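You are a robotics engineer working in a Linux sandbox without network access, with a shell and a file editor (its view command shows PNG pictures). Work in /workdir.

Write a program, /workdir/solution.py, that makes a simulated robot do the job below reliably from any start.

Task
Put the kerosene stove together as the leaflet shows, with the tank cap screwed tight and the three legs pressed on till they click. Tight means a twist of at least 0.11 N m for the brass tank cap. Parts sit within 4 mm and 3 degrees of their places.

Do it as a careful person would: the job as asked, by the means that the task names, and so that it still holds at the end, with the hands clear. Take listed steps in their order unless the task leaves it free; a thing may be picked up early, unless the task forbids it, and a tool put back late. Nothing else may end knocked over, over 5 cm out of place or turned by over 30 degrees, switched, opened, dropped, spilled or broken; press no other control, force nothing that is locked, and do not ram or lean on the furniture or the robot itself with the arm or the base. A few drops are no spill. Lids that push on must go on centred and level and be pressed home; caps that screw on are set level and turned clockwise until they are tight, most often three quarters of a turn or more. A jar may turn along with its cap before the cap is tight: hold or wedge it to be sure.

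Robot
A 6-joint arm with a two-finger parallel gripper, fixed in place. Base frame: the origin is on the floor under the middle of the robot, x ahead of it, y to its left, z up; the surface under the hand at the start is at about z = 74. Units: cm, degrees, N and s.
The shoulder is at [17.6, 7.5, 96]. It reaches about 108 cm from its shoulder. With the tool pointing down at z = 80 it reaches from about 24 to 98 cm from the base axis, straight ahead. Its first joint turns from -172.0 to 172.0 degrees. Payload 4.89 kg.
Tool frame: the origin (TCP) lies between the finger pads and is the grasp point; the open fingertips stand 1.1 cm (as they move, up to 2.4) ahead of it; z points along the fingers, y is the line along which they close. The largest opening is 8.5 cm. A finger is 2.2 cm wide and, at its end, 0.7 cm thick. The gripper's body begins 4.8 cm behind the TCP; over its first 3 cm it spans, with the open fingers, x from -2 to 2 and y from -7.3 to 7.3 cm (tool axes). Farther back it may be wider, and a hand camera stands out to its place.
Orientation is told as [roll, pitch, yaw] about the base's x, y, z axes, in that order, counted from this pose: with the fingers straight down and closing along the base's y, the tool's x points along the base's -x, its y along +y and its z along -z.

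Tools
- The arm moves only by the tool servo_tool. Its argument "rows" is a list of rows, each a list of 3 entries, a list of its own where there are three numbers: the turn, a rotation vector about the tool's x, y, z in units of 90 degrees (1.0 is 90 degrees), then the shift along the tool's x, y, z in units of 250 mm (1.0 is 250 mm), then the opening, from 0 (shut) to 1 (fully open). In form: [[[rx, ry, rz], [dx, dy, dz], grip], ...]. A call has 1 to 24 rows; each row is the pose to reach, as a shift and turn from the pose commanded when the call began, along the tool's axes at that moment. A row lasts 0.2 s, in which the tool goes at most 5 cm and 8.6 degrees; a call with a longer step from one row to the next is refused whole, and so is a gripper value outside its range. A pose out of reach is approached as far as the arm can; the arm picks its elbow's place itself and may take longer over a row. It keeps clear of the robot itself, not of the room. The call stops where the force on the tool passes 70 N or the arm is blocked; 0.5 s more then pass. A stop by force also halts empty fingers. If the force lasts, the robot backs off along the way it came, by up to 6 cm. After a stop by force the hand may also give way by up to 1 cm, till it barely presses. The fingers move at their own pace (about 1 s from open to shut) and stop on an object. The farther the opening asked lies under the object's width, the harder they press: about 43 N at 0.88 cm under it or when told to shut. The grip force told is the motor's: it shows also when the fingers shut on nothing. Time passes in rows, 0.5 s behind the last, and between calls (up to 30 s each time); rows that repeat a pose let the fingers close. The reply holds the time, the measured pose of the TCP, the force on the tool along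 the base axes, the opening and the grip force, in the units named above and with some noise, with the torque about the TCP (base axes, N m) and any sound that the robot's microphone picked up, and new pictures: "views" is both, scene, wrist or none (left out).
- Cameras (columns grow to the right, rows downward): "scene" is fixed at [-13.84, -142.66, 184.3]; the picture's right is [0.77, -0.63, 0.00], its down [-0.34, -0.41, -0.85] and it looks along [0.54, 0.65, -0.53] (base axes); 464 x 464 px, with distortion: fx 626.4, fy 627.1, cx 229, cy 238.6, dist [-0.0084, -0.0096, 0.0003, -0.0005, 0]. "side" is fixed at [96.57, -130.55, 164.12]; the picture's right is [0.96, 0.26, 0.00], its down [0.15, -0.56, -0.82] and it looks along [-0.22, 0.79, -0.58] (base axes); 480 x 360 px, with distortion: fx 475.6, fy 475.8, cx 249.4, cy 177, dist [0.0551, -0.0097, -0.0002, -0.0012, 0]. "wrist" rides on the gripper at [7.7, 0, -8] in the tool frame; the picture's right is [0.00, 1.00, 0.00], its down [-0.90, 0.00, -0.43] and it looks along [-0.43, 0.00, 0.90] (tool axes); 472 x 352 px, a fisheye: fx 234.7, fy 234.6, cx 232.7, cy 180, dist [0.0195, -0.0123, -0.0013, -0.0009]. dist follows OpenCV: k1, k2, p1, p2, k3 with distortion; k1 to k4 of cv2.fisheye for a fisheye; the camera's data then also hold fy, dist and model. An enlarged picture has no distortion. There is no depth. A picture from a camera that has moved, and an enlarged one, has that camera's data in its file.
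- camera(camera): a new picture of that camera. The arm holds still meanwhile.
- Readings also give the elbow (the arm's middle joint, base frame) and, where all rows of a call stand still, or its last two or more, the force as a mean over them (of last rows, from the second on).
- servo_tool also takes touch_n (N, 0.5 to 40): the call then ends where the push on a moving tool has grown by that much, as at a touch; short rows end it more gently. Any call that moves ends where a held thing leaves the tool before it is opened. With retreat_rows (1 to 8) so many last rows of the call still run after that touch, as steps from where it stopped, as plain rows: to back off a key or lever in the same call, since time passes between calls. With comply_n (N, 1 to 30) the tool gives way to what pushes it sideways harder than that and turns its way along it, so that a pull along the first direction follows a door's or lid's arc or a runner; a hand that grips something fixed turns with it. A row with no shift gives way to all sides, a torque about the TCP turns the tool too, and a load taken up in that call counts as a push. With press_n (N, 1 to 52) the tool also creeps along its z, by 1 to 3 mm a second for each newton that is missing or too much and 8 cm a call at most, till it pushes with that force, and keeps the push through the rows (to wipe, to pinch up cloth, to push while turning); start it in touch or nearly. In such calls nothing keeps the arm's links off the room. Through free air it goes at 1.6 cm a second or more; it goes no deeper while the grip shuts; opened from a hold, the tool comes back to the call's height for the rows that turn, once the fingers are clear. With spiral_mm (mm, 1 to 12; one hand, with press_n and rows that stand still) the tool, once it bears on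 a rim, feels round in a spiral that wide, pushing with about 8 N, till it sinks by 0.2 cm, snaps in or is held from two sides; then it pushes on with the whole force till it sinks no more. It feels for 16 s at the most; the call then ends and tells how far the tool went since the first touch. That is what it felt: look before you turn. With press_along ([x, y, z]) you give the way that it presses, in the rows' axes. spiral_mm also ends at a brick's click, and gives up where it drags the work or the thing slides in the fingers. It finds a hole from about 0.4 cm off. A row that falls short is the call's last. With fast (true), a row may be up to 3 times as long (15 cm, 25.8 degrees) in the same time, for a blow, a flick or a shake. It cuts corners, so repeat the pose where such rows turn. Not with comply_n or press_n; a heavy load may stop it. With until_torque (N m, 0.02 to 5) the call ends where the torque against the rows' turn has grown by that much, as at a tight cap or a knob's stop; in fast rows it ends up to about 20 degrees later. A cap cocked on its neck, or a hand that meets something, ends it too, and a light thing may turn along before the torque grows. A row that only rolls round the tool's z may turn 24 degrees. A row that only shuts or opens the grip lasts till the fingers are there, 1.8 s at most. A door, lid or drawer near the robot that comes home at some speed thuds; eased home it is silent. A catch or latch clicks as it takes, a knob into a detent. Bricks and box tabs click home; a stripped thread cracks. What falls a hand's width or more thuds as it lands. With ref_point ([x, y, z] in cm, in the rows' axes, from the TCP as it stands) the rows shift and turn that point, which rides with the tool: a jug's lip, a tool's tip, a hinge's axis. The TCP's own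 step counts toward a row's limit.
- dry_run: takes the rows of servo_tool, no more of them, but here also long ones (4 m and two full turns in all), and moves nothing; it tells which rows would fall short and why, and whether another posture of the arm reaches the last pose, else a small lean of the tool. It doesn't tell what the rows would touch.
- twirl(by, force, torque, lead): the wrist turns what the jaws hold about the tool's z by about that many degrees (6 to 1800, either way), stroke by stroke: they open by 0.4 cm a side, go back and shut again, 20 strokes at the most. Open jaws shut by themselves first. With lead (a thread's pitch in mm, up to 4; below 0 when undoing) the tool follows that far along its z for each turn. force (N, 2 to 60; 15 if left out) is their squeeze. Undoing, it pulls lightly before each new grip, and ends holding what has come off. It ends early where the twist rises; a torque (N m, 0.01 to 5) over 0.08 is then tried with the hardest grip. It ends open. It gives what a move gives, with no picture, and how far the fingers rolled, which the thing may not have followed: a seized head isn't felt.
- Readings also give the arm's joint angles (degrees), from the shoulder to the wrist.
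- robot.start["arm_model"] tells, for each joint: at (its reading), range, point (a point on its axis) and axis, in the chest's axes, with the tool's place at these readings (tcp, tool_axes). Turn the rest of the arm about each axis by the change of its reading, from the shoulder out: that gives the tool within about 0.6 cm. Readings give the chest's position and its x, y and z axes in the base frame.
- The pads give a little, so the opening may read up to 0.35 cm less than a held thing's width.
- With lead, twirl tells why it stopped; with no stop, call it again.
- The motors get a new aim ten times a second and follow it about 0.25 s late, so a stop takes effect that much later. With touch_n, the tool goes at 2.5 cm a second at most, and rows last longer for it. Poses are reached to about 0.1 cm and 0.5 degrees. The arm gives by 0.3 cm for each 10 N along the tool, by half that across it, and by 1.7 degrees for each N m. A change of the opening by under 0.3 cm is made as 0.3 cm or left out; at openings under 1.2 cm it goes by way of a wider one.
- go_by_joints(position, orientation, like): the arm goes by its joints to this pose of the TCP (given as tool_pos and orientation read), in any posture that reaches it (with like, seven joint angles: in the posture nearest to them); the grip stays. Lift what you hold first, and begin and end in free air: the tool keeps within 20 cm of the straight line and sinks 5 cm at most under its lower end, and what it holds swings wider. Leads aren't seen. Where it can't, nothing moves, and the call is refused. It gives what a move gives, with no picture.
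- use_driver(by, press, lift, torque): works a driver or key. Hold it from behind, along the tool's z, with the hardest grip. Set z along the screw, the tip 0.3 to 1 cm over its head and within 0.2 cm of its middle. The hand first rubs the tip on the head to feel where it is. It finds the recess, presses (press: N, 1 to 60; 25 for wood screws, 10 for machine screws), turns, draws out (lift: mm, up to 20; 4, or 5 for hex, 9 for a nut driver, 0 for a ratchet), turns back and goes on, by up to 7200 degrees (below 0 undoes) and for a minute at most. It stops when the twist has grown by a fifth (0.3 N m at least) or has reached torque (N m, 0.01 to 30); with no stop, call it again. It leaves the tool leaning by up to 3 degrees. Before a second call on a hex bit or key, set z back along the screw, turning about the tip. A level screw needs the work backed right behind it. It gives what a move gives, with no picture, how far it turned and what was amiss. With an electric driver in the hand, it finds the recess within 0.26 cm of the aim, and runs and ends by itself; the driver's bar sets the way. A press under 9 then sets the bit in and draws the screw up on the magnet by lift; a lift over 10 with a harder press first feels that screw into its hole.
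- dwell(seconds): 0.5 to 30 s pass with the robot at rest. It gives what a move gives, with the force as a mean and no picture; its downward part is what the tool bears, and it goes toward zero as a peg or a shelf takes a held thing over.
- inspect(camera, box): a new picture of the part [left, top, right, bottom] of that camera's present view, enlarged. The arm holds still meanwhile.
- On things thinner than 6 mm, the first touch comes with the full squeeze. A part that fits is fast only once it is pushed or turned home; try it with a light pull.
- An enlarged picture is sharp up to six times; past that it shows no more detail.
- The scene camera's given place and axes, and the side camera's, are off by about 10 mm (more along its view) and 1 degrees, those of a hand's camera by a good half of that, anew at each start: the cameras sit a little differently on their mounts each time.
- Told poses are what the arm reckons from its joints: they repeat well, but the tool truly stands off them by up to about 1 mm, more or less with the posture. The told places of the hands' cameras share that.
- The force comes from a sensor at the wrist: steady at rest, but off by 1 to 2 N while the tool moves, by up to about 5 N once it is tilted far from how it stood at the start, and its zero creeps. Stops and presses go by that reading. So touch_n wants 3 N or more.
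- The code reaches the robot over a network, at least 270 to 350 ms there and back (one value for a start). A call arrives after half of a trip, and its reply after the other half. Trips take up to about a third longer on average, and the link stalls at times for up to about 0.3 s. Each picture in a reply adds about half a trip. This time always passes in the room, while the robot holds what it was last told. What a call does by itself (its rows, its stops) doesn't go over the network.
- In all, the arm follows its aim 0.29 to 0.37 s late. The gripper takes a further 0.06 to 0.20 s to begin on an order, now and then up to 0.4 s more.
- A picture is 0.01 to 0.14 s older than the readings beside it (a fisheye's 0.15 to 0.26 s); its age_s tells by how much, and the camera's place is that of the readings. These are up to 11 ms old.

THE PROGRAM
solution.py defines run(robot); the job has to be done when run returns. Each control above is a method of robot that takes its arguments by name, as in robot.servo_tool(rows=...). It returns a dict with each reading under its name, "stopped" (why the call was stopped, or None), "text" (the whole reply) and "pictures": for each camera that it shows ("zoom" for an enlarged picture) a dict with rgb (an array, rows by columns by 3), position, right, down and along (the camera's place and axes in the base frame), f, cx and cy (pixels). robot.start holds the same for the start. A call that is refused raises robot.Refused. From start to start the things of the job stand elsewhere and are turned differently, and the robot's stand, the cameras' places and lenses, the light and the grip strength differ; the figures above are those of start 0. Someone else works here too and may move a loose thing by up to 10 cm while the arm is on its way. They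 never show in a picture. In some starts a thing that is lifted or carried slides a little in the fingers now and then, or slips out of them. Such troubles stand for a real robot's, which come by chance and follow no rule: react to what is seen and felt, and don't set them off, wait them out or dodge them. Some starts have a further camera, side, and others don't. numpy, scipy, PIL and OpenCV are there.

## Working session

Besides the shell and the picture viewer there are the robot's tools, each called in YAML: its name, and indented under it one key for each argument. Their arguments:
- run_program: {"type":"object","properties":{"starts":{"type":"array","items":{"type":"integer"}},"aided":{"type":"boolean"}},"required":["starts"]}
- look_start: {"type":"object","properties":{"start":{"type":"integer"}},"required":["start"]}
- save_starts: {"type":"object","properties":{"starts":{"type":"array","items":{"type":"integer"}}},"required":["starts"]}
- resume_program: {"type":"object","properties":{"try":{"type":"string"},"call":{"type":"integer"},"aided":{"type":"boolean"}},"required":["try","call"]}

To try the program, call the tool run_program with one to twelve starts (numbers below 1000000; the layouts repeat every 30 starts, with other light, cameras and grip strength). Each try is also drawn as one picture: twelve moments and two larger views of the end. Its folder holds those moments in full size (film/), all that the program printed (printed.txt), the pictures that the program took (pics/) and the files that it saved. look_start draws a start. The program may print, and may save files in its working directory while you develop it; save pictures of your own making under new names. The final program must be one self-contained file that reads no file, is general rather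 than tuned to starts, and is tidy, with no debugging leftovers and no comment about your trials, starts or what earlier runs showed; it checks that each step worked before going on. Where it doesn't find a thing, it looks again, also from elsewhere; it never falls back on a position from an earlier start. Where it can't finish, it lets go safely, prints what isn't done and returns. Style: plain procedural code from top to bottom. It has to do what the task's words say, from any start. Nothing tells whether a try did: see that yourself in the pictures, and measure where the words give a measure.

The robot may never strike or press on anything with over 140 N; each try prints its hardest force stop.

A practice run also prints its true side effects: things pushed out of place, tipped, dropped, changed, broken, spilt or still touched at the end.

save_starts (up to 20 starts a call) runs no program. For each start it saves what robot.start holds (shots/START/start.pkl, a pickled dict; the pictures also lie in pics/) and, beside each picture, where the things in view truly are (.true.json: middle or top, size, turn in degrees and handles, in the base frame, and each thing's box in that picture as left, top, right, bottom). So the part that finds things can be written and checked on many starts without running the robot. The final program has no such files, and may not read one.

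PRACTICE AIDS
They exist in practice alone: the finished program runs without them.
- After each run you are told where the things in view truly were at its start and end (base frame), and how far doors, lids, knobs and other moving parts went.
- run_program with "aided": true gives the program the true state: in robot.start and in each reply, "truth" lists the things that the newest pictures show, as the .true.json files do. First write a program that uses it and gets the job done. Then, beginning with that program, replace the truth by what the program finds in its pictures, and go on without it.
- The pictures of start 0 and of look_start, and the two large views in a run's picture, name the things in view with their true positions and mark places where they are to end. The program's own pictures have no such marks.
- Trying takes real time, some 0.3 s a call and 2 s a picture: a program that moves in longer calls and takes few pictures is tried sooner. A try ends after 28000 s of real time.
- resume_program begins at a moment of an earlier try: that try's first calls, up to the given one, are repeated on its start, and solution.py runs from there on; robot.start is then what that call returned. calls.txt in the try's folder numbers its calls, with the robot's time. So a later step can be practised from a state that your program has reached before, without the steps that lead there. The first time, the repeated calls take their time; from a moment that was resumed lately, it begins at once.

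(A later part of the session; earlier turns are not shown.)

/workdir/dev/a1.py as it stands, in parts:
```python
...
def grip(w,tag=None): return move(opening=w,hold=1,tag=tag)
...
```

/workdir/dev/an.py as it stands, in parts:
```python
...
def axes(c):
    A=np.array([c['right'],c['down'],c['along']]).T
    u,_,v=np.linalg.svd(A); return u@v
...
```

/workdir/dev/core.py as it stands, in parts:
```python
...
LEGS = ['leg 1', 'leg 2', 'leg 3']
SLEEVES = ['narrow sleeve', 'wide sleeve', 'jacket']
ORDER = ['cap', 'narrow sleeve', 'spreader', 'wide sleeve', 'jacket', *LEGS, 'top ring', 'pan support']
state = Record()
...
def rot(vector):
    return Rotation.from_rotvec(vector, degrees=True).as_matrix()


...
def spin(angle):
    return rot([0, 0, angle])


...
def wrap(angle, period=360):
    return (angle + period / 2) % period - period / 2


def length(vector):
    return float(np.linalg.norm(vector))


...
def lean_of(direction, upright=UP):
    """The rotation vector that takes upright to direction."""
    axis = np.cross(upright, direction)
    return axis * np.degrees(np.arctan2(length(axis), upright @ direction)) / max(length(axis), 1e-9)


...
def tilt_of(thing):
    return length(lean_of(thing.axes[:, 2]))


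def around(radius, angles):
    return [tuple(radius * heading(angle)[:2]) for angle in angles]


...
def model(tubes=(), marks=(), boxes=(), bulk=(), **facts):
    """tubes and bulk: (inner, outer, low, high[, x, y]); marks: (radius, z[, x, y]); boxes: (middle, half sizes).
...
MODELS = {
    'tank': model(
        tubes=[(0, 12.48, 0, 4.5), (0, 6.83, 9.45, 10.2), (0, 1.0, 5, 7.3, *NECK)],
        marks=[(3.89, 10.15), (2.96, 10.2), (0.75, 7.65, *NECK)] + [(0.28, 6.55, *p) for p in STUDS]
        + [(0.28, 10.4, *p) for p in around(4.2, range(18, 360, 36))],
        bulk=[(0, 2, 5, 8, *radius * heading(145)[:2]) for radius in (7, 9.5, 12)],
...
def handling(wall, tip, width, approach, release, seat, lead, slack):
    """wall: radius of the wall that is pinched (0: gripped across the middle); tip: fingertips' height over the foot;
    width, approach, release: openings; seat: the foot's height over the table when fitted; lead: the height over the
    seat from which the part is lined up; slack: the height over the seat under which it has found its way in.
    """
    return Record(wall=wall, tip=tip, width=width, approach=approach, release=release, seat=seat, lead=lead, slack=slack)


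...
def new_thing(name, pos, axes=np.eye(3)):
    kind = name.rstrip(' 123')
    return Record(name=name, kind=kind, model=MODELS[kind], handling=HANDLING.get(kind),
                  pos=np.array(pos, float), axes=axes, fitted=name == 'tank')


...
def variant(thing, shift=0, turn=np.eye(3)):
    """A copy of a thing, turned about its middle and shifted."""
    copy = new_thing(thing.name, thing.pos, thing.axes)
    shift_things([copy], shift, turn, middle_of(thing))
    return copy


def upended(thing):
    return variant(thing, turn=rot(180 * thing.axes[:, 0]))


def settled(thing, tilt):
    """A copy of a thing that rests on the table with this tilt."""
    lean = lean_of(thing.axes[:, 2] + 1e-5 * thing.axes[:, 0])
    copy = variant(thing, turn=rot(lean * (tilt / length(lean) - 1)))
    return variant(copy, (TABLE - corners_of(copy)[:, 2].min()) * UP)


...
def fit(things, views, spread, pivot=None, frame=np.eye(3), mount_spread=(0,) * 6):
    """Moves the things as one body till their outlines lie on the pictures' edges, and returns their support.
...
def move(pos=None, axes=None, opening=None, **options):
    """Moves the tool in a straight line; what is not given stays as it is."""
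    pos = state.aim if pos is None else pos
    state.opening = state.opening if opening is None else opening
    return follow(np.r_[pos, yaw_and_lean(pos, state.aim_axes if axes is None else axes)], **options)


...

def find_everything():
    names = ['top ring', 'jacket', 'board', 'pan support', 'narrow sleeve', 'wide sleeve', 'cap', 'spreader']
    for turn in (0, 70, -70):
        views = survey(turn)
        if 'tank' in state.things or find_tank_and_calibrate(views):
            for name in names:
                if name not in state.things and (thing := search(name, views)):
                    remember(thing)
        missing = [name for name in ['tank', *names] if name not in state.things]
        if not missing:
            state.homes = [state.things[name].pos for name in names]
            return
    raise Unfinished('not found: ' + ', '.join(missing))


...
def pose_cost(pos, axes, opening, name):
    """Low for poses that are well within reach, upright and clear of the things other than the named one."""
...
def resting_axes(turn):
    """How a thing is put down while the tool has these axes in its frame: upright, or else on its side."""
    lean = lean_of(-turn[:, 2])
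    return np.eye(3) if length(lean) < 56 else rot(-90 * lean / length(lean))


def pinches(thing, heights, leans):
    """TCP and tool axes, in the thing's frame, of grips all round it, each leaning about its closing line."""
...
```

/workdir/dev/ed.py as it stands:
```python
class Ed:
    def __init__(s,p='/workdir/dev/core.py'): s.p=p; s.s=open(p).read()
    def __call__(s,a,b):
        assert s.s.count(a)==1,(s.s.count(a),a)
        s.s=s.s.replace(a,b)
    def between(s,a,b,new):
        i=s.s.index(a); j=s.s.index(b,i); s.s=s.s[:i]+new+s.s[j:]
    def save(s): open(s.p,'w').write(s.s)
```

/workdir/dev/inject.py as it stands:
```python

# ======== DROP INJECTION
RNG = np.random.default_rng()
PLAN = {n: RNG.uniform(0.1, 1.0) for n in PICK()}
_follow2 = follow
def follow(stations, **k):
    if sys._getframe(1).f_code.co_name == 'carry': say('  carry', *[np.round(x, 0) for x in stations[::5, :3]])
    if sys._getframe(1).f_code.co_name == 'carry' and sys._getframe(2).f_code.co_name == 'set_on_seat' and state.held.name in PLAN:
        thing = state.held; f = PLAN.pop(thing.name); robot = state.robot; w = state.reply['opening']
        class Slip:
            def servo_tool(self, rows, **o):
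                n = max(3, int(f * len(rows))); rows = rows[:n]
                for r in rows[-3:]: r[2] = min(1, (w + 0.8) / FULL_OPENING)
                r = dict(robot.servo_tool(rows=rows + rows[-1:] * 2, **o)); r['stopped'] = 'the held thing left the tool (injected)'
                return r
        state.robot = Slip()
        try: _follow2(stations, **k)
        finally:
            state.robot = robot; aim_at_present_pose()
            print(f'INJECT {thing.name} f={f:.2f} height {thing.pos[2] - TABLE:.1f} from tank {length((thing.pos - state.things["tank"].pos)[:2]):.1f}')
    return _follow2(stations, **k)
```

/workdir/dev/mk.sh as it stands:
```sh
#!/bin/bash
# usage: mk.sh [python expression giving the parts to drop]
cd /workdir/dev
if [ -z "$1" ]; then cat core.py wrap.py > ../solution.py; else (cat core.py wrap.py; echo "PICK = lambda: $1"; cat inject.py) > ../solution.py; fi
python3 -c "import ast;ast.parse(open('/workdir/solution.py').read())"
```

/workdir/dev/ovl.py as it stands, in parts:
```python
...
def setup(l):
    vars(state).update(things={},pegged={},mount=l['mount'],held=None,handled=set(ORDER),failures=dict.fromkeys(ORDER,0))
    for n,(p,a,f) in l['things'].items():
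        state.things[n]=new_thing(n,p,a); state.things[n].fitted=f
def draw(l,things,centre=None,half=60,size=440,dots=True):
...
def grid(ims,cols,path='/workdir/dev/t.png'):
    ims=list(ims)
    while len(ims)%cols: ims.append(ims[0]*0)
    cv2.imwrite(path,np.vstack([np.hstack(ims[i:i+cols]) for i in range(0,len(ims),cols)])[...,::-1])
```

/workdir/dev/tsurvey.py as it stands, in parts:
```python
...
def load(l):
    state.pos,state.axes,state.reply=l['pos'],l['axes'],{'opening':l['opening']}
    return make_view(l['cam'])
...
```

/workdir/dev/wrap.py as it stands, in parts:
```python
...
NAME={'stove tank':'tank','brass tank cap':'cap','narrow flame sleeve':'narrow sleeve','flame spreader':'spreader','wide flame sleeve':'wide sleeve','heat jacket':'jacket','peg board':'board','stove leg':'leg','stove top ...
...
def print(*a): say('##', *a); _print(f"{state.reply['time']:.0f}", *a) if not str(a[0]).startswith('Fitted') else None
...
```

```bash
cd /workdir; cat dev/ovl.py; grep -E "##|choose_grasp|put_on_table|examine|best_match|likely" runs/030_start13/trace.txt | cut -c1-220 | sed -n 1,30p; python3 - <<'E'
import pickle
L=pickle.load(open('/workdir/runs/030_start13/log.pkl','rb'))
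for i in range(30,58):
    l=L[i]; u=[u for u in l['truth'] if 'spreader' in u['name']]
    print(i,round(l['time']),l['tag'],[(x['centre'],x['tilt']) for x in u])
print(u)
E
```

```text
import sys,pickle,numpy as np,cv2
sys.argv,args=sys.argv[:1],sys.argv[1:]
src=open('/workdir/dev/tsurvey.py').read().split("if __name__")[0]; exec(src)
def setup(l):
    vars(state).update(things={},pegged={},mount=l['mount'],held=None,handled=set(ORDER),failures=dict.fromkeys(ORDER,0))
    for n,(p,a,f) in l['things'].items():
        state.things[n]=new_thing(n,p,a); state.things[n].fitted=f
def draw(l,things,centre=None,half=60,size=440,dots=True):
    v=load(l); im=l['cam']['rgb']
    c=project(v,np.array(centre)) if centre is not None else np.array(im.shape[1::-1])/2
    if centre is None: half=im.shape[1]/2
    k=size/2/half
    M=np.array([[k,0,size/2-k*c[0]],[0,k,size/2-k*c[1]]])
    o=cv2.warpAffine(im,M,(size,size),flags=cv2.INTER_CUBIC)
    for t in things if dots else []:
        for p in project(v,outline(t,v,clear_mask(v))[0]) if len(outline(t,v,clear_mask(v))[0]) else []:
            cv2.circle(o,tuple(np.round(M@[*p,1]).astype(int)),1,(255,0,255),-1)
    return o
def grid(ims,cols,path='/workdir/dev/t.png'):
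    ims=list(ims)
    while len(ims)%cols: ims.append(ims[0]*0)
    cv2.imwrite(path,np.vstack([np.hstack(ims[i:i+cols]) for i in range(0,len(ims),cols)])[...,::-1])
  73.3 choose_grasp ['cap'] -> (array([0. , 0. , 2.6]), array([-15.,   0.,  -0.,   0.]), 5.0, 0)
 171.5 ## Fitted the cap.
 177.6 choose_grasp ['narrow sleeve'] -> (array([0.  , 0.  , 4.51]), array([-60.,   0.,  -0.,   0.]), 8.5, 0)
 215.2 ## Fitted the narrow sleeve.
 218.2 choose_grasp ['spreader'] -> (array([0.  , 0.  , 3.43]), array([-24.51,   0.  ,  -0.  ,   0.  ]), 4.0, 0)
 239.0 ## INJECT spreader f=0.52 height 12.3 from tank 13.4
 239.0 ## Again: the spreader left the fingers.
 251.0 likely_poses ['spreader', '', '', ''] -> [(array([ 55.52, -18.42,  75.21]), 11), (array([60.72, -8.5 , 77.44]), 105)]
 259.8 examine ['spreader'] -> ('spreader', array([ 55.69, -18.43,  75.31]), 162, 0.66, 'err [-0.31  0.16 -0.83] true tilt 180')
 259.8 best_match [''] -> ('spreader', array([ 55.69, -18.43,  75.31]), 162, 0.66, 'err [-0.31  0.16 -0.83] true tilt 180')
 267.9 choose_grasp ['spreader'] -> (array([-1.13,  0.77, -0.2 ]), array([-32.16, -10.21, -16.24,   0.  ]), 4.0, 162)
 282.1 ## Again: the spreader is no longer where it was seen.
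 294.5 likely_poses ['spreader', '', '', ''] -> [(array([ 55.48, -18.29,  75.68]), 20), (array([60.46, -8.28, 77.58]), 99)]
 303.6 examine ['spreader'] -> ('spreader', array([ 55.  , -18.01,  75.43]), 180, 0.45, 'err [-0.7   0.39 -0.77] true tilt 180')
 310.9 examine ['spreader'] -> ('spreader', array([60.86, -8.41, 76.74]), 80, 0.0, 'err [6.2  9.67 1.84] true tilt 180')
 310.9 best_match [''] -> ('spreader', array([ 55.  , -18.01,  75.43]), 180, 0.45, 'err [-0.7   0.39 -0.77] true tilt 180')
 319.3 choose_grasp ['spreader'] -> (array([-0.17,  1.26, -0.57]), array([-81.59,  44.52,   6.58,  -0.  ]), 4.0, 180)
 340.6 ## Again: the spreader is no longer where it was seen.
 355.1 likely_poses ['spreader', '', '', ''] -> [(array([ 54.74, -15.76,  76.39]), 38), (array([60.47, -8.05, 77.61]), 99)]
 364.2 examine ['spreader'] -> ('spreader', array([ 54.65, -15.15,  75.43]), 180, 0.36, 'err [-0.55  0.25 -0.87] true tilt 157')
 371.5 examine ['spreader'] -> ('spreader', array([62.25, -8.87, 77.67]), 90, 0.0, 'err [6.07 7.01 2.47] true tilt 157')
 371.5 best_match [''] -> None
 391.5 likely_poses ['spreader', '', '', ''] -> [(array([ 55.04, -14.93,  75.02]), 6), (array([51.75, 48.49, 77.43]), 70), (array([71.32, 48.45, 77.37]), 70)]
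 415.2 examine ['spreader'] -> ('spreader', array([ 54.95, -14.73,  75.43]), 180, 0.34, 'err [-0.25  0.67 -0.87] true tilt 157')
 424.0 examine ['spreader'] -> ('spreader', array([51.61, 48.41, 76.74]), 76, 0.51, 'err [-3.59 64.87  1.81] true tilt 157')
 424.0 best_match [''] -> ('spreader', array([51.61, 48.41, 76.74]), 76, 0.51, 'err [-3.59 64.87  1.81] true tilt 157')
 424.0 choose_grasp ['spreader'] -> (array([-0.49,  0.48,  3.56]), array([ 79.27, -53.73,  -6.88,   0.  ]), 4.0, 76)
 428.4 ## Again: the arm was stopped on its way.
 440.2 likely_poses ['spreader', '', '', ''] -> [(array([63.66, 48.92, 77.53]), 104), (array([54.42, 48.94, 77.5 ]), 103), (array([69.85, 48.84, 77.53]), 74)]
 448.9 examine ['spreader'] -> ('spreader', array([64.03, 48.57, 76.46]), 78, 0.5, 'err [ 8.82 65.05  1.49] true tilt 157')
30 231 fit_part pick_up [([49.1, -9.1, 75.1], 0)]
31 236 fit_part pick_up [([49.1, -9.1, 78.1], 0)]
32 242 looks_for look_at [([55.7, -18.4, 75.1], 180)]
33 246 looks_for look_at [([55.7, -18.4, 75.1], 180)]
34 251 looks_for look_at [([55.7, -18.4, 75.1], 180)]
35 256 examine look_at [([55.7, -18.4, 75.1], 180)]
36 260 examine look_at [([55.7, -18.4, 75.1], 180)]
37 264 views_of_stove look_at [([55.7, -18.4, 75.1], 180)]
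38 268 views_of_stove look_at [([55.7, -18.4, 75.1], 180)]
39 280 fit_part pick_up [([55.7, -18.4, 75.1], 180)]
40 286 looks_for look_at [([55.7, -18.4, 75.1], 180)]
41 289 looks_for look_at [([55.7, -18.4, 75.1], 180)]
42 294 looks_for look_at [([55.7, -18.4, 75.1], 180)]
43 300 examine look_at [([55.7, -18.4, 75.1], 180)]
44 304 examine look_at [([55.7, -18.4, 75.1], 180)]
45 308 examine look_at [([55.7, -18.4, 75.1], 180)]
46 311 examine look_at [([55.7, -18.4, 75.1], 180)]
47 316 views_of_stove look_at [([55.7, -18.4, 75.1], 180)]
48 319 views_of_stove look_at [([55.7, -18.4, 75.1], 180)]
49 334 fit_part pick_up [([55.7, -18.4, 75.1], 180)]
50 338 fit_part pick_up [([55.2, -15.4, 75.2], 157)]
51 346 looks_for look_at [([55.2, -15.4, 75.2], 157)]
52 350 looks_for look_at [([55.2, -15.4, 75.2], 157)]
53 355 looks_for look_at [([55.2, -15.4, 75.2], 157)]
54 361 examine look_at [([55.2, -15.4, 75.2], 157)]
55 364 examine look_at [([55.2, -15.4, 75.2], 157)]
56 368 examine look_at [([55.2, -15.4, 75.2], 157)]
57 372 examine look_at [([55.2, -15.4, 75.2], 157)]
[{'name': 'flame spreader', 'centre': [55.2, -15.4, 75.2], 'size': [7.4, 7.4, 2.2], 'yaw': 37.0, 'tilt': 157, 'foot_top_z': [72.5, 77.9]}]
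```

```bash
cd /workdir; cat > dev/o1.py <<'E'
exec(open('/workdir/dev/ovl.py').read())
L=pickle.load(open('/workdir/runs/030_start13/log.pkl','rb')); ims=[]
for i in (35,36,39,49,50,54,55,30):
    setup(L[i]); u=[u for u in L[i]['truth'] if 'spreader' in u['name']][0]
    t=new_thing('spreader',np.array(u['centre'])+[0,0,1.1],rot([180,0,0]))
    ims.append(draw(L[i],[t],u['centre'],45 if i not in (39,49,50,30) else 80,330,dots=False))
grid(ims,4)
E
python3 dev/o1.py
```

```text
(no output)
```

View /workdir/dev/t.png

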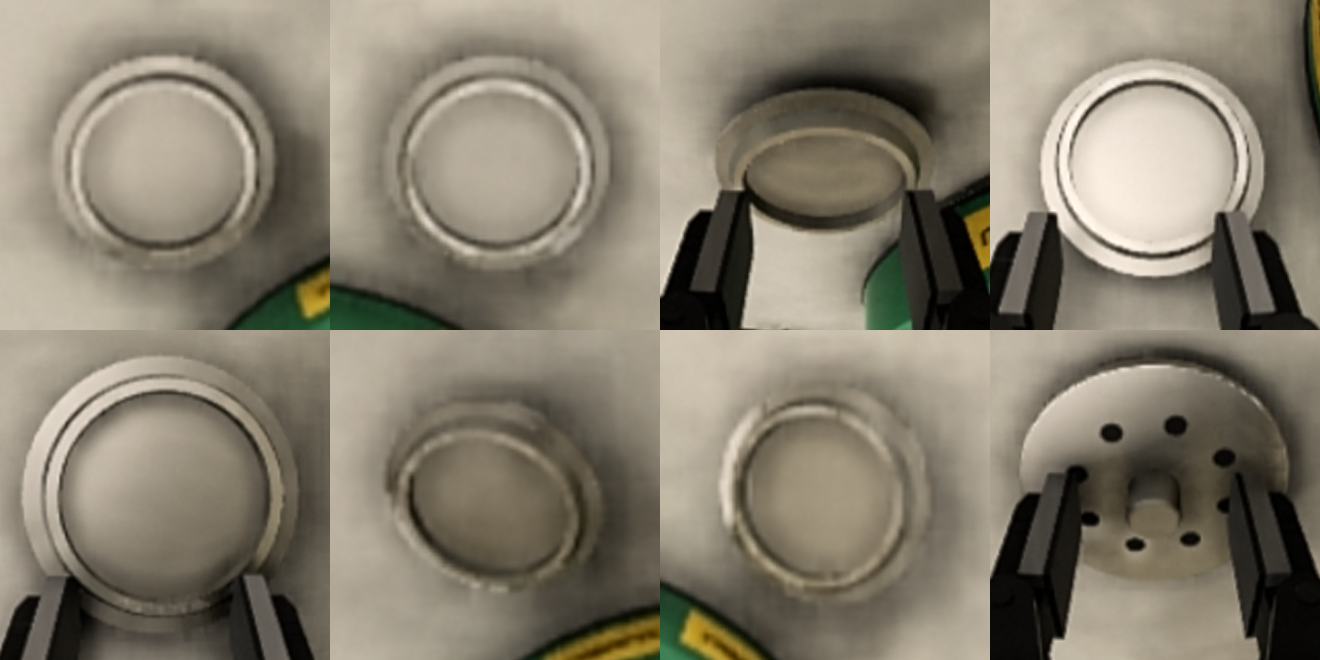

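```bash
cd /workdir; cat > dev/o2.py <<'E'
exec(open('/workdir/dev/ovl.py').read())
L=pickle.load(open('/workdir/runs/030_start13/log.pkl','rb')); ims=[]
setup(L[35]); V=[load(L[i]) for i in (35,36,39,43,44,49)]
res=[]
for ri in (2.6,2.7,2.8):
  for ro in (2.9,3.0,3.1):
    for lo in (0,0.1,-0.1):
        MODELS['spreader']=model(tubes=[(0, 3.67, 0.63, 0.8), (0, 0.68, 0.8, 2.05),(ri,ro,lo,0.63)],period=45,colour='speck',skin=[(2.13,.8)],rims=[(3.67,.7)])
        t=new_thing('spreader',np.array([55.7,-18.4,76.2]),rot([180,0,0]))
        s=fit([t],V,[.2,.2,.2,1,1,0]); res.append((round(s,3),ri,ro,lo,t.pos.round(2),round(tilt_of(t),1)))
for r in sorted(res,key=lambda r:-r[0])[:8]: print(r)
E
python3 dev/o2.py; grep -n "INJECT" runs/030_start{13,17,20}/trace.txt;  head -3 runs/030_start13/calls.txt; awk '{print}' runs/030_start13/calls.txt | grep -E " 23[6-9]\.| 24[0-2]\." | cut -c1-150
```

```text
(0.654, 2.7, 3.0, 0.1, array([ 55.62, -18.41,  76.15]), 179.1)
(0.649, 2.7, 3.0, 0, array([ 55.61, -18.4 ,  76.12]), 179.7)
(0.641, 2.8, 2.9, 0.1, array([ 55.54, -18.48,  76.08]), 177.9)
(0.641, 2.8, 3.0, 0.1, array([ 55.59, -18.39,  76.08]), 179.6)
(0.638, 2.7, 3.0, -0.1, array([ 55.6 , -18.4 ,  76.11]), 179.6)
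(0.636, 2.7, 2.9, 0.1, array([ 55.58, -18.42,  76.13]), 179.4)
(0.634, 2.7, 2.9, 0, array([ 55.59, -18.41,  76.13]), 179.6)
(0.634, 2.7, 2.9, -0.1, array([ 55.58, -18.41,  76.13]), 179.5)
runs/030_start13/trace.txt:111: 239.0 ## INJECT spreader f=0.52 height 12.3 from tank 13.4
runs/030_start17/trace.txt:83: 205.8 ## INJECT narrow sleeve f=0.79 height 14.8 from tank 7.0
runs/030_start17/trace.txt:186: 430.3 ## INJECT jacket f=0.72 height 5.7 from tank 23.5
runs/030_start17/trace.txt:351: 750.2 ## INJECT pan support f=1.00 height 23.5 from tank 2.6
runs/030_start20/trace.txt:88: 218.0 ## INJECT narrow sleeve f=0.49 height 11.4 from tank 15.3
runs/030_start20/trace.txt:311: 682.9 ## INJECT top ring f=0.63 height 21.8 from tank 17.4
runs/030_start20/trace.txt:353: 776.8 ## INJECT pan support f=0.89 height 23.5 from tank 7.3
1 3.2 s servo_tool
2 3.5 s camera
3 5.9 s servo_tool
84 239.0 s servo_tool
85 240.4 s servo_tool
86 242.2 s servo_tool
87 242.6 s camera
```

```bash
cd /workdir; cat > dev/o1.py <<'E'
exec(open('/workdir/dev/ovl.py').read())
ims=[]
for r,idx in (('030_start17',(124,125,127,128)),('030_start20',(114,115,117,118))):
  L=pickle.load(open(f'/workdir/runs/{r}/log.pkl','rb'))
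  for i in idx:
    setup(L[i]); u=[u for u in L[i]['truth'] if 'pan' in u['name']][0]; print(i,L[i]['tag'],round(L[i]['time']),u)
    t=new_thing('pan support',np.array(u['centre'])+[0,0,1.6],spin(u['yaw'])@rot([180,0,0]))
    ims.append(draw(L[i],[t],u['centre'],110,330,dots=True))
grid(ims,4)
E
python3 dev/o1.py
```

```text
124 examine look_at 818 {'name': 'pan support', 'centre': [79.1, -18.5, 78.6], 'size': [18.8, 18.8, 3.2], 'yaw': -45.0, 'tilt': 0, 'foot_top_z': [76.9, 80.2]}
125 examine look_at 822 {'name': 'pan support', 'centre': [79.1, -18.5, 78.6], 'size': [18.8, 18.8, 3.2], 'yaw': -45.0, 'tilt': 0, 'foot_top_z': [76.9, 80.2]}
127 fit_part pick_up 838 {'name': 'pan support', 'centre': [79.1, -18.5, 78.6], 'size': [18.8, 18.8, 3.2], 'yaw': -45.0, 'tilt': 0, 'foot_top_z': [76.9, 80.2]}
128 looks_for look_at 848 {'name': 'pan support', 'centre': [79.1, -18.5, 78.6], 'size': [18.8, 18.8, 3.2], 'yaw': -45.0, 'tilt': 0, 'foot_top_z': [76.9, 80.2]}
114 looks_for look_at 780 {'name': 'pan support', 'centre': [79.0, -23.4, 78.6], 'size': [18.8, 18.8, 3.2], 'yaw': -45.0, 'tilt': 0, 'foot_top_z': [76.9, 80.2]}
115 looks_for look_at 784 {'name': 'pan support', 'centre': [79.0, -23.4, 78.6], 'size': [18.8, 18.8, 3.2], 'yaw': -45.0, 'tilt': 0, 'foot_top_z': [76.9, 80.2]}
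117 examine look_at 795 {'name': 'pan support', 'centre': [79.0, -23.4, 78.6], 'size': [18.8, 18.8, 3.2], 'yaw': -45.0, 'tilt': 0, 'foot_top_z': [76.9, 80.2]}
118 examine look_at 798 {'name': 'pan support', 'centre': [79.0, -23.4, 78.6], 'size': [18.8, 18.8, 3.2], 'yaw': -45.0, 'tilt': 0, 'foot_top_z': [76.9, 80.2]}
```

View /workdir/dev/t.png

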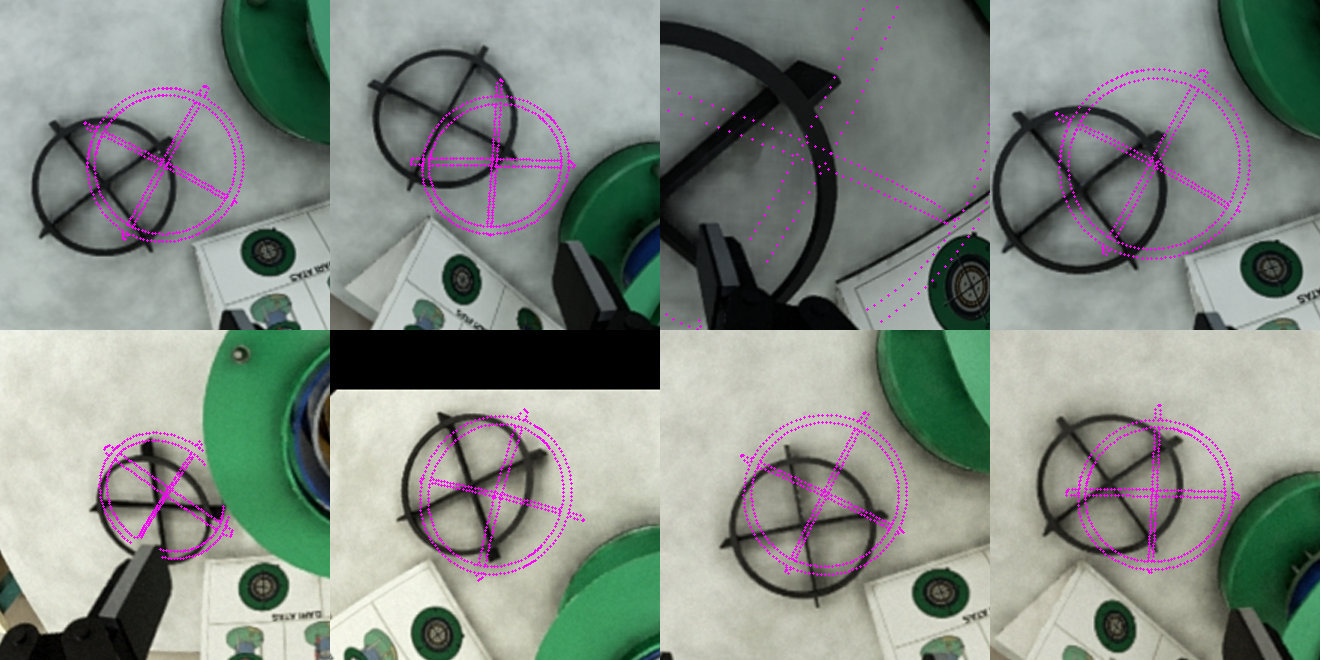

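```bash
cd /workdir/dev; cp core.py core_031.py; python3 - <<'E'
from ed import Ed
e=Ed()
e("""        tubes=[(0, 3.67, 0.63, 0.8), (0, 0.68, 0.8, 2.05)],
        marks=[(0.26, 0.8, *p) for p in around(2.13, range(0, 360, 45))], bulk=[(0, 3, 0, 0.63)],
""","""        tubes=[(0, 3.67, 0.63, 0.8), (0, 0.68, 0.8, 2.05), (2.7, 3.0, 0, 0.63)],
        marks=[(0.26, 0.8, *p) for p in around(2.13, range(0, 360, 45))],
""")
e.between("def handling(","def new_thing(",'''def handling(wall, tip, width, approach, release, seat=None, lead=None, slack=None, steepest=142.5, retreat=7):
    """wall: radius of the wall that is pinched (0: gripped across the middle); tip: fingertips' height over the foot;
    width, approach, release: openings; seat: the foot's height over the table when fitted; lead: the height over the
    seat from which the part is lined up; slack: the height over the seat under which it has found its way in;
    steepest: the greatest angle between fingers and part; retreat: how far the hand draws back, along x, y and z.
    """
    return Record(wall=wall, tip=tip, width=width, approach=approach, release=release, seat=seat, lead=lead,
                  slack=slack, steepest=steepest, retreat=np.array(retreat))


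HANDLING = {
    'cap': handling(0, 0.32, 2.88, 5.0, 5.0, 6.85, 3.5, 0.4),
    'narrow sleeve': handling(0, 3.0, 7.16, 8.5, 8.5, 9.4, 2.5, 0.4),
    'spreader': handling(0, 1.03, 1.35, 4.0, 3.5, 15.4, 2.5, 0.4),
    'wide sleeve': handling(4.94, 6.85, 0.35, 2.4, 1.6, 9.4, 2.5, 0.4, steepest=52.5),
    'jacket': handling(6.14, 8.35, 0.35, 2.4, 1.6, 9.4, 2.5, 0.4, steepest=52.5),
    'leg': handling(0, 8.7, 1.6, 4.0, 4.0, 5.1, 4.5, 0.7),
    'top ring': handling(6.85, 0.55, 0.3, 1.8, 1.4, 18.2, 2.5, 0.8, steepest=52.5),
    'pan support': handling(0, 0.6, 2.69, 4.5, 4.0, 18.5, 2.5, 0.4, steepest=52.5),
}

# A flat part that has landed upside down is taken by its rim and stood on its edge, from where it tips upright.
# The pan support then leans on the fingers, and sinks as they draw away level.
OVERTURNED = {
    'spreader': handling(0, -0.5, 7.34, 8.5, 8.5, steepest=127.5),
    'pan support': handling(7.6, -0.45, 0.85, 3.0, 3.0, steepest=127.5, retreat=(16, 16, 0)),
}


''')
e("""    return edged / (outlined + 1) * np.minimum(tinted / (seen + 5), 1)
""","""    can_rest = np.abs(axes[:, 2, 2]) >= 0.5 * (thing.kind in OVERTURNED)
    return can_rest * edged / (outlined + 1) * np.minimum(tinted / (seen + 5), 1)
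""")
e("""for yaw in range(-90, 90, 15)]
""","""for yaw in range(-90, 90, 15)]
    if thing_is_flat := guess.kind in OVERTURNED:
        resting = [settled(guess, 0), settled(guess, 180)]
    if guess.kind == 'spreader':
        resting += [variant(settled(guess, 157), turn=spin(yaw)) for yaw in range(0, 360, 20)]
""".replace("thing_is_flat := ",""))
e.between("def resting_axes(","def pinches(",'''def resting_axes(thing, turn):
    """How a thing is put down while the tool has these axes in its frame: upright, or else on its edge or its side."""
    lean = lean_of(-turn[:, 2])
    if length(lean) < 56:
        return np.eye(3)
    return rot(-(length(lean) - 55 if thing.kind in OVERTURNED else 90) * lean / length(lean))


''')
e("""    steepest = 52.5 if grip.wall or thing.kind == 'pan support' else 142.5
""","""    slant = 0.1 if thing.model.radius < 2 or grip in OVERTURNED.values() else 0.4
""")
e("np.arange(-steepest, steepest + 1, 7.5)","np.arange(-grip.steepest, grip.steepest + 1, 7.5)")
e("abs(closing) > (0.1 if thing.model.radius < 2 else 0.4):","abs(closing) > slant:")
e("rest = resting_axes(axes)","rest = resting_axes(thing, axes)")
e("+ 700 * (rest[2, 2] < 0.5)","+ 700 * (1 - rest[2, 2])")
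e("""    ends = [thing, upended(thing)] if thing.kind in SLEEVES and tilt > 45 else [thing]
""","""    if tilt > 100:
        thing.handling = OVERTURNED.get(thing.kind, thing.handling)
    ends = [thing, upended(thing)] if thing.kind in SLEEVES and tilt > 45 else [thing]
""")
e("move(state.aim - 7 * state.aim_axes[:, 2], step=2.5)","move(state.aim - thing.handling.retreat * state.aim_axes[:, 2], step=2.5)")
e("rest, lean = resting_axes(turn), ","rest, lean = resting_axes(thing, turn), ")
e("""            cost = sum(pose_cost(pos, some, thing.handling.release, thing.name) for some in (axes, next_axes))
""","""            hand_poses = (pos, axes), (pos - thing.handling.retreat * axes[:, 2], axes), (pos, next_axes)
            cost = sum(pose_cost(*hand_pose, thing.handling.release, thing.name) for hand_pose in hand_poses)
""")
e("slant = 0.1 if thing.model.radius < 2 or grip in OVERTURNED.values() else 0.4","slant = 0.1 if thing.model.radius < 2 or grip is OVERTURNED.get(thing.kind) else 0.4")
e.save()
E
cat > resume.py <<'E'
# usage: resume.py RUN IDX NAME  -> builds solution.py that goes on from the state at picture IDX with NAME loose
import sys,pickle,numpy as np
run,idx,name=sys.argv[1],int(sys.argv[2]),sys.argv[3]
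L=pickle.load(open(f'/workdir/runs/{run}/log.pkl','rb')); l=L[idx]
first=[x for x in L if len(x['things'])>=12][0]
homes=[first['things'][n][0].tolist() for n in ['top ring','jacket','board','pan support','narrow sleeve','wide sleeve','cap','spreader']]
things={n:(p.tolist(),a.tolist(),bool(f)) for n,(p,a,f) in l['things'].items()}
extra=f'''
def find_everything():
    state.mount = np.array({l['mount'].tolist()}); state.homes = [np.array(h) for h in {homes}]
    for n, (p, a, f) in {things}.items():
        state.things[n] = new_thing(n, p, np.array(a)); state.things[n].fitted = f
        if f: state.pegged.pop(n, None)
    state.handled.add({name!r}); state.failures[{name!r}] = 1
_still = still_to_fit
def still_to_fit(): return [n for n in _still() if ORDER.index(n) <= ORDER.index({name!r})]
'''
open('/workdir/solution.py','w').write(open('/workdir/dev/core.py').read()+open('/workdir/dev/wrap.py').read()+extra)
E
python3 resume.py 030_start13 32 spreader; grep -E " (749|75[0-3]|77[5-9])\." ../runs/030_start17/calls.txt ../runs/030_start20/calls.txt; python3 - <<'E'
import pickle
for r,t in (('030_start17',750),('030_start20',776)):
    L=pickle.load(open(f'/workdir/runs/{r}/log.pkl','rb')); print([(i,round(l['time']),l['tag']) for i,l in enumerate(L) if t-5<l['time']<t+8])
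E
```

```text
../runs/030_start17/calls.txt:331 750.2 s servo_tool
../runs/030_start17/calls.txt:332 751.6 s servo_tool
../runs/030_start17/calls.txt:333 753.9 s servo_tool
../runs/030_start17/calls.txt:343 777.8 s servo_tool
../runs/030_start17/calls.txt:344 778.2 s camera
../runs/030_start20/calls.txt:331 752.0 s servo_tool
../runs/030_start20/calls.txt:332 752.3 s camera
../runs/030_start20/calls.txt:341 776.8 s servo_tool
../runs/030_start20/calls.txt:342 778.3 s servo_tool
[(113, 754, 'looks_for look_at'), (114, 758, 'looks_for look_at')]
[(113, 772, 'fit_part pick_up'), (114, 780, 'looks_for look_at'), (115, 784, 'looks_for look_at')]
```

resume_program:
  try: "030_start13"
  call: 84
  aided: true

```text
start 13: the program ran to its end; ended at 393 s after 69 calls; force stops 0; side effects: none; picture: runs/032_start13/film.png
truly, at the start (base frame, cm): stove tank middle [73.6, -12.4, 79.1], turned -101.0 degrees; narrow flame sleeve middle [41.9, -42.1, 77.3], turned -69.0 degrees; wide flame sleeve middle [50.5, -59.7, 78.1], turned -20.0 degrees; heat jacket middle [71.4, -65.3, 78.9], turned 84.0 degrees; flame spreader middle [49.1, -9.1, 75.1], turned -40.0 degrees; stove top ring middle [77.5, 22.0, 74.8], turned 90.0 degrees; pan support middle [75.8, -40.5, 75.6], turned -66.0 degrees; brass tank cap middle [44.5, 1.9, 74.7], turned 81.0 degrees; stove leg middle [59.5, 18.3, 82.6], turned -90.0 degrees; stove leg middle [59.5, 12.5, 82.6], turned -90.0 degrees; stove leg middle [59.5, 6.7, 82.6], turned -90.0 degrees; peg board middle [59.5, 12.5, 75.4], turned -90.0 degrees
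truly, at the end (base frame, cm): stove tank middle [73.6, -12.5, 79.1], turned -101.0 degrees; narrow flame sleeve middle [73.5, -12.4, 86.7], turned -9.0 degrees; wide flame sleeve middle [50.5, -59.7, 78.1], turned -20.0 degrees; heat jacket middle [71.4, -65.3, 78.9], turned 84.0 degrees; flame spreader middle [73.5, -12.5, 90.5], turned 29.0 degrees; stove top ring middle [77.5, 22.0, 74.8], turned 90.0 degrees; pan support middle [75.8, -40.5, 75.6], turned -66.0 degrees; brass tank cap middle [63.2, -12.4, 81.2], turned 102.0 degrees; stove leg middle [59.5, 18.3, 82.6], turned -90.0 degrees; stove leg middle [59.5, 12.5, 82.6], turned -90.0 degrees; stove leg middle [59.5, 6.7, 82.6], turned -90.0 degrees; stove leaflet middle [100.4, -19.5, 87.3], turned -90.0 degrees; peg board middle [59.5, 12.5, 75.4], turned -90.0 degrees
295 Again: the spreader does not sit square in the fingers.
390 The stove is put together.
cpu 15 pics 25
```

```bash
cd /workdir; grep -vE "fit (follow_stove|is_in_place|views_of)" runs/032_start13/trace.txt | cut -c1-200 | head -40; python3 dev/resume.py 030_start17 113 "pan support"
```

```text
 251.0 likely_poses ['spreader', '', '', ''] -> [(array([ 55.6 , -18.54,  75.13]), 8)]
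 259.9 examine ['spreader'] -> ('spreader', array([ 55.64, -18.41,  76.05]), 180, 0.65, 'err [-0.06 -0.01 -0.15] true tilt 180')
 259.9 best_match [''] -> ('spreader', array([ 55.64, -18.41,  76.05]), 180, 0.65, 'err [-0.06 -0.01 -0.15] true tilt 180')
 269.9 is_in_place ['narrow sleeve', ''] -> True
 269.9 review_stove [] -> None
 269.9 choose_grasp ['spreader'] -> (array([ 0.  , -0.69,  0.13]), array([-110.6 ,   49.14,  -18.47,    0.  ]), 8.5, 180)
 286.4   fit confirm spreader+0 v[7] s=0.62 pos=[ 55.63 -18.34  76.05] d=[-0.01  0.08  0.  ] tilt=180.0 yaw=39.4 err [-0.07  0.06 -0.15] true tilt 180 
 290.2   fit confirm spreader+0 v[8] s=0.64 pos=[ 55.63 -18.37  76.05] d=[-0.   -0.04  0.  ] tilt=180.0 yaw=39.4 err [-0.07  0.03 -0.15] true tilt 180 
 292.8   move set_opening p=[55.32, -19.0, 75.98] o=[-0.4, 52.6, -110.9] F=[0.0, 0.2, -0.9] w=7.37  None
 294.9   fit measure_held spreader+0 v[9] s=0.75 pos=[ 55.55 -18.37  79.09] d=[-0.01 -0.03  0.13] tilt=178.9 yaw=-176.0 err [-0.04 -0.05 -0.01] true tilt 180 
 294.9   fit measure_held spreader+0 v[9] s=0.76 pos=[ 55.52 -18.51  79.11] d=[-0.05 -0.16  0.15] tilt=174.3 yaw=175.7 err [-0.06 -0.1   0.02] true tilt 180 
 294.9 ## Again: the spreader does not sit square in the fingers.
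 301.5   carry [ 55. -19.  83.] [ 55. -20.  82.] [ 54. -20.  80.] [ 53. -21.  80.] [ 52. -22.  80.] [ 51. -23.  81.] [ 51. -24.  81.] [ 50. -25.  81.] [ 49. -25.  81.]
 306.4   move lower_till_touch p=[49.18, -25.51, 77.86] o=[-0.1, -54.7, -59.9] F=[1.9, 1.6, 1.8] w=7.37  stopped in row 14: the force on the tool changed by as much 
 309.4   move set_opening p=[49.17, -25.51, 77.96] o=[-0.1, -54.7, -59.9] F=[1.9, 0.8, 1.1] w=8.46  None
 311.0 put_on_table [] -> spreader
 319.2 examine ['spreader'] -> ('spreader', array([ 50.13, -26.06,  74.  ]), 0, 0.05, 'err [ 3.13 -2.86  0.  ] true tilt 0')
 319.2 best_match [''] -> None
 334.1 likely_poses ['spreader', '', '', ''] -> [(array([ 46.9 , -23.23,  74.93]), 5), (array([28.3 , -8.21, 76.91]), 52)]
 343.2 examine ['spreader'] -> ('spreader', array([ 46.89, -23.2 ,  74.  ]), 0, 0.75, 'err [-0.11  0.    0.  ] true tilt 0')
 343.2 best_match [''] -> ('spreader', array([ 46.89, -23.2 ,  74.  ]), 0, 0.75, 'err [-0.11  0.    0.  ] true tilt 0')
 352.8 is_in_place ['narrow sleeve', ''] -> True
 352.8 review_stove [] -> None
 352.8 choose_grasp ['spreader'] -> (array([0.  , 0.  , 3.43]), array([-44.16,   0.  ,  -0.  ,   0.  ]), 4.0, 0)
 363.8   fit confirm spreader+0 v[19] s=0.72 pos=[ 46.95 -23.22  74.  ] d=[ 0.06 -0.02  0.  ] tilt=0.0 yaw=30.8 err [-0.05 -0.02  0.  ] true tilt 0 
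 367.3   fit confirm spreader+0 v[20] s=0.69 pos=[ 47.   -23.22  74.  ] d=[0.05 0.   0.  ] tilt=0.0 yaw=30.9 err [ 0.   -0.02  0.  ] true tilt 0 
 370.1   move set_opening p=[46.95, -23.16, 77.4] o=[0.1, 0.2, -44.2] F=[0.9, 0.9, 0.3] w=1.36  None
 372.3   fit measure_held spreader+0 v[21] s=0.63 pos=[ 47.08 -23.17  76.94] d=[ 0.06  0.04 -0.06] tilt=0.2 yaw=31.2 err [ 0.08 -0.08 -0.06] true tilt 0 
 372.3   fit measure_held spreader+0 v[21] s=0.63 pos=[ 47.08 -23.18  76.94] d=[ 0.06  0.04 -0.06] tilt=0.2 yaw=31.2 err [ 0.08 -0.08 -0.06] true tilt 0 
 377.2   carry [ 47. -23.  80.] [ 50. -22.  80.] [ 54. -21.  80.] [ 57. -20.  84.] [ 60. -19.  88.] [ 64. -17.  95.] [ 67. -16.  96.] [ 70. -14.  96.] [ 73. -13.  96.]
 377.2   fit measure_held spreader+0 v[22] s=0.66 pos=[ 73.52 -12.52  92.48] d=[-0.05  0.    0.13] tilt=0.6 yaw=75.2 err [ 0.03 -0.02  0.08] true tilt 0 
 377.2   fit measure_held spreader+0 v[22] s=0.66 pos=[ 73.52 -12.52  92.48] d=[-0.05  0.    0.13] tilt=0.7 yaw=75.1 err [ 0.03 -0.02  0.08] true tilt 0 
 385.2   move lower_till_touch p=[73.44, -12.56, 92.8] o=[-0.1, -0.2, -0.1] F=[0.2, 0.2, 1.5] w=1.36  stopped in row 12: the force on the tool changed by as much 
 385.2   fit measure_held spreader+0 v[23] s=0.69 pos=[ 73.48 -12.52  89.43] d=[-0.02 -0.03 -0.04] tilt=0.7 yaw=75.1 err [-0.   -0.02  0.03] true tilt 0 
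 385.2   fit measure_held spreader+0 v[23] s=0.69 pos=[ 73.48 -12.52  89.43] d=[-0.02 -0.03 -0.04] tilt=0.8 yaw=75.1 err [-0.   -0.02  0.03] true tilt 0 
 385.2 gap_over_seat ['spreader'] -> 0.03306094008489424
 388.8   move set_opening p=[73.43, -12.58, 92.89] o=[0.2, -0.5, -0.1] F=[0.9, 1.1, -0.1] w=3.51  None
 390.4 is_in_place ['spreader', ''] -> True
 390.4 ## Fitted the spreader.
 390.4 ## The stove is put together.
```

resume_program:
  try: "030_start17"
  call: 331
  aided: true

```text
start 17: the program ran to its end; ended at 970 s after 90 calls; force stops 0; side effects: none; picture: runs/033_start17/film.png
truly, at the start (base frame, cm): stove tank middle [70.0, 5.0, 79.1], turned -90.0 degrees; narrow flame sleeve middle [60.2, -16.0, 77.3], turned 173.0 degrees; wide flame sleeve middle [50.8, -32.1, 78.1], turned 0.0 degrees; heat jacket middle [72.5, -43.9, 78.9], turned -171.0 degrees; flame spreader middle [51.3, -3.7, 75.1], turned 178.0 degrees; stove top ring middle [75.1, 35.7, 74.8], turned -75.0 degrees; pan support middle [79.0, -18.5, 75.6], turned -45.0 degrees; brass tank cap middle [55.6, 45.9, 74.7], turned -125.0 degrees; stove leg middle [44.7, 32.8, 82.6], turned -58.0 degrees; stove leg middle [47.7, 27.8, 82.6], turned -58.0 degrees; stove leg middle [50.8, 22.9, 82.6], turned -58.0 degrees; peg board middle [47.7, 27.8, 75.4], turned -58.0 degrees
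truly, at the end (base frame, cm): stove tank middle [70.1, 4.9, 79.1], turned -90.0 degrees; narrow flame sleeve middle [70.1, 4.8, 86.7], turned -119.0 degrees; wide flame sleeve middle [70.1, 4.8, 87.5], turned 45.0 degrees; heat jacket middle [70.0, 4.8, 88.3], turned -113.0 degrees; flame spreader middle [70.1, 4.8, 90.5], turned -165.0 degrees; stove top ring middle [70.1, 5.1, 93.0], turned -90.0 degrees; pan support middle [70.1, 5.0, 94.1], turned -90.0 degrees; brass tank cap middle [59.8, 3.1, 81.2], turned -148.0 degrees; stove leg middle [64.6, -4.5, 86.2], turned -27.0 degrees; stove leg middle [64.7, 14.2, 86.2], turned -72.0 degrees; stove leg middle [80.9, 4.8, 86.2], turned 37.0 degrees; stove leaflet middle [100.3, 3.6, 87.3], turned -90.0 degrees
851 Again: the pan support does not sit square in the fingers.
967 The stove is put together.
cpu 41 pics 34
```

```bash
cd /workdir; grep -vE "fit (follow_stove|is_in_place|views_of)|is_in_place" runs/033_start17/trace.txt | cut -c1-170 | head -30; python3 dev/resume.py 030_start20 114 "pan support"
```

```text
 763.4 likely_poses ['pan support', '', '', ''] -> [(array([ 77.52, -20.07,  80.85]), 46)]
 772.4 examine ['pan support'] -> ('pan support', array([ 77.39, -21.85,  80.14]), 54, 0.0, '')
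 772.4 best_match [''] -> None
 793.7 likely_poses ['pan support', '', '', ''] -> [(array([ 80.09, -25.54,  76.14]), 12), (array([ 53.99, -68.76,  81.26]), 50), (array([ 59.85, -69.  ,  81.22]), 50)]
 822.2 examine ['pan support'] -> ('pan support', array([ 79.99, -25.58,  77.2 ]), 180, 0.78, '')
 822.2 best_match [''] -> ('pan support', array([ 79.99, -25.58,  77.2 ]), 180, 0.78, '')
 822.2 choose_grasp ['pan support'] -> (array([ 6.49, -4.26, -0.15]), array([-116.99,   53.47,  -27.23,    0.  ]), 3.0, 180)
 842.0   fit confirm pan support+0 v[13] s=0.75 pos=[ 80.06 -25.64  77.2 ] d=[ 0.07 -0.05  0.  ] tilt=180.0 yaw=107.9  
 845.5   fit confirm pan support+0 v[14] s=0.78 pos=[ 80.07 -25.68  77.2 ] d=[ 0.02 -0.05  0.  ] tilt=180.0 yaw=108.0  
 848.5   move set_opening p=[86.09, -30.52, 77.35] o=[0.0, 59.8, -117.2] F=[-1.1, -2.1, -1.2] w=0.87  None
 850.8   fit measure_held pan support+0 v[15] s=0.81 pos=[ 79.72 -26.79  80.18] d=[-0.34 -1.17  0.07] tilt=179.7 yaw=6.2 err [ 0.03 -0.18 -0.02] true tilt 180 
 850.8   fit measure_held pan support+0 v[15] s=0.81 pos=[ 79.72 -26.79  80.19] d=[-0.33 -1.17  0.07] tilt=179.8 yaw=-4.4 err [ 0.03 -0.18 -0.01] true tilt 180 
 850.8 ## Again: the pan support does not sit square in the fingers.
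 859.2   carry [ 86. -31.  85.] [ 85. -30.  87.] [ 84. -30.  88.] [ 83. -30.  90.] [ 82. -30.  91.] [ 81. -30.  91.] [ 80. -30.  90.] [ 80. -29.  88.] [ 79. -29.  86.]
 866.5   move put_on_table p=[78.62, -29.33, 81.69] o=[-0.5, -55.0, -36.4] F=[-0.9, -3.0, -2.3] w=0.92  stopped in row 4: the force on the tool changed by as much a
 869.8   move set_opening p=[78.62, -29.31, 81.85] o=[-0.3, -55.1, -36.6] F=[-0.8, -2.4, -2.1] w=2.99  None
 872.0 put_on_table [] -> pan support
 880.1 examine ['pan support'] -> ('pan support', array([ 72.66, -35.07,  77.2 ]), 180, 0.0, 'err [ 2.26 -1.57  0.  ] true tilt 0')
 880.1 best_match [''] -> None
 894.6 likely_poses ['pan support', '', '', ''] -> [(array([ 70.31, -33.55,  74.41]), 1)]
 904.0 examine ['pan support'] -> ('pan support', array([ 70.26, -33.56,  74.  ]), 0, 0.76, 'err [-0.14 -0.06  0.  ] true tilt 0')
 904.0 best_match [''] -> ('pan support', array([ 70.26, -33.56,  74.  ]), 0, 0.76, 'err [-0.14 -0.06  0.  ] true tilt 0')
 913.9 review_stove [] -> None
 913.9 choose_grasp ['pan support'] -> (array([0. , 0. , 2.9]), array([-39.45,   0.  ,  -0.  ,   0.  ]), 4.5, 0)
 927.2   fit confirm pan support+0 v[25] s=0.77 pos=[ 70.31 -33.54  74.  ] d=[0.05 0.02 0.  ] tilt=0.0 yaw=5.6 err [-0.09 -0.04  0.  ] true tilt 0 
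 931.1   fit confirm pan support+0 v[26] s=0.69 pos=[ 70.31 -33.55  74.  ] d=[ 0.01 -0.01  0.  ] tilt=0.0 yaw=5.6 err [-0.09 -0.05  0.  ] true tilt 0 
 933.7   move set_opening p=[70.28, -33.54, 76.87] o=[0.0, 0.0, -39.3] F=[-0.4, -0.5, 0.1] w=2.69  None
 935.9   fit measure_held pan support+0 v[27] s=0.74 pos=[ 70.27 -33.49  77.04] d=[-0.03  0.02  0.05] tilt=0.2 yaw=5.7 err [-0.03  0.01  0.04] true tilt 0 
 935.9   fit measure_held pan support+0 v[27] s=0.74 pos=[ 70.27 -33.49  77.04] d=[-0.03  0.02  0.05] tilt=0.2 yaw=5.7 err [-0.03  0.01  0.04] true tilt 0 
 941.8   carry [ 70. -34.  80.] [ 70. -29.  82.] [ 70. -24.  91.] [ 70. -19.  99.] [ 70. -14. 100.] [ 70.  -9. 100.] [ 70.  -5. 100.] [ 70.   0. 100.] [ 70.   5. 100.]
```

resume_program:
  try: "030_start20"
  call: 341
  aided: true

```text
start 20: the program ran to its end; ended at 945 s after 74 calls; force stops 0; side effects: none; picture: runs/034_start20/film.png
truly, at the start (base frame, cm): stove tank middle [70.0, 0.0, 79.1], turned -90.0 degrees; narrow flame sleeve middle [45.8, -21.0, 77.3], turned -81.0 degrees; wide flame sleeve middle [53.6, -49.6, 78.1], turned 174.0 degrees; heat jacket middle [76.4, -50.7, 78.9], turned -106.0 degrees; flame spreader middle [49.8, 3.9, 75.1], turned -115.0 degrees; stove top ring middle [78.5, 32.9, 74.8], turned -72.0 degrees; pan support middle [79.0, -23.5, 75.6], turned -45.0 degrees; brass tank cap middle [56.1, 39.3, 74.7], turned 69.0 degrees; stove leg middle [43.6, 26.4, 82.6], turned -61.0 degrees; stove leg middle [46.4, 21.4, 82.6], turned -61.0 degrees; stove leg middle [49.2, 16.3, 82.6], turned -61.0 degrees
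truly, at the end (base frame, cm): stove tank middle [70.2, -1.0, 79.1], turned -95.0 degrees; narrow flame sleeve middle [70.3, -1.0, 86.7], turned 38.0 degrees; wide flame sleeve middle [70.2, -0.9, 87.5], turned -126.0 degrees; heat jacket middle [70.2, -0.9, 88.3], turned -62.0 degrees; flame spreader middle [70.3, -1.0, 90.5], turned -104.0 degrees; stove top ring middle [70.2, -0.9, 93.0], turned -95.0 degrees; pan support middle [70.3, -1.0, 94.1], turned -5.0 degrees; brass tank cap middle [59.8, -1.8, 81.2], turned 36.0 degrees; stove leg middle [64.0, -9.8, 86.2], turned -36.0 degrees; stove leg middle [65.7, 8.8, 86.2], turned -81.0 degrees; stove leg middle [81.0, -1.9, 86.2], turned 29.0 degrees; stove leaflet middle [101.2, -1.5, 87.3], turned -90.0 degrees
828 Again: the pan support does not sit square in the fingers.
942 The stove is put together.
cpu 17 pics 26
```

```bash
cd /workdir; cp dev/core.py dev/core_035.py; dev/mk.sh
```

```text
(no output)
```

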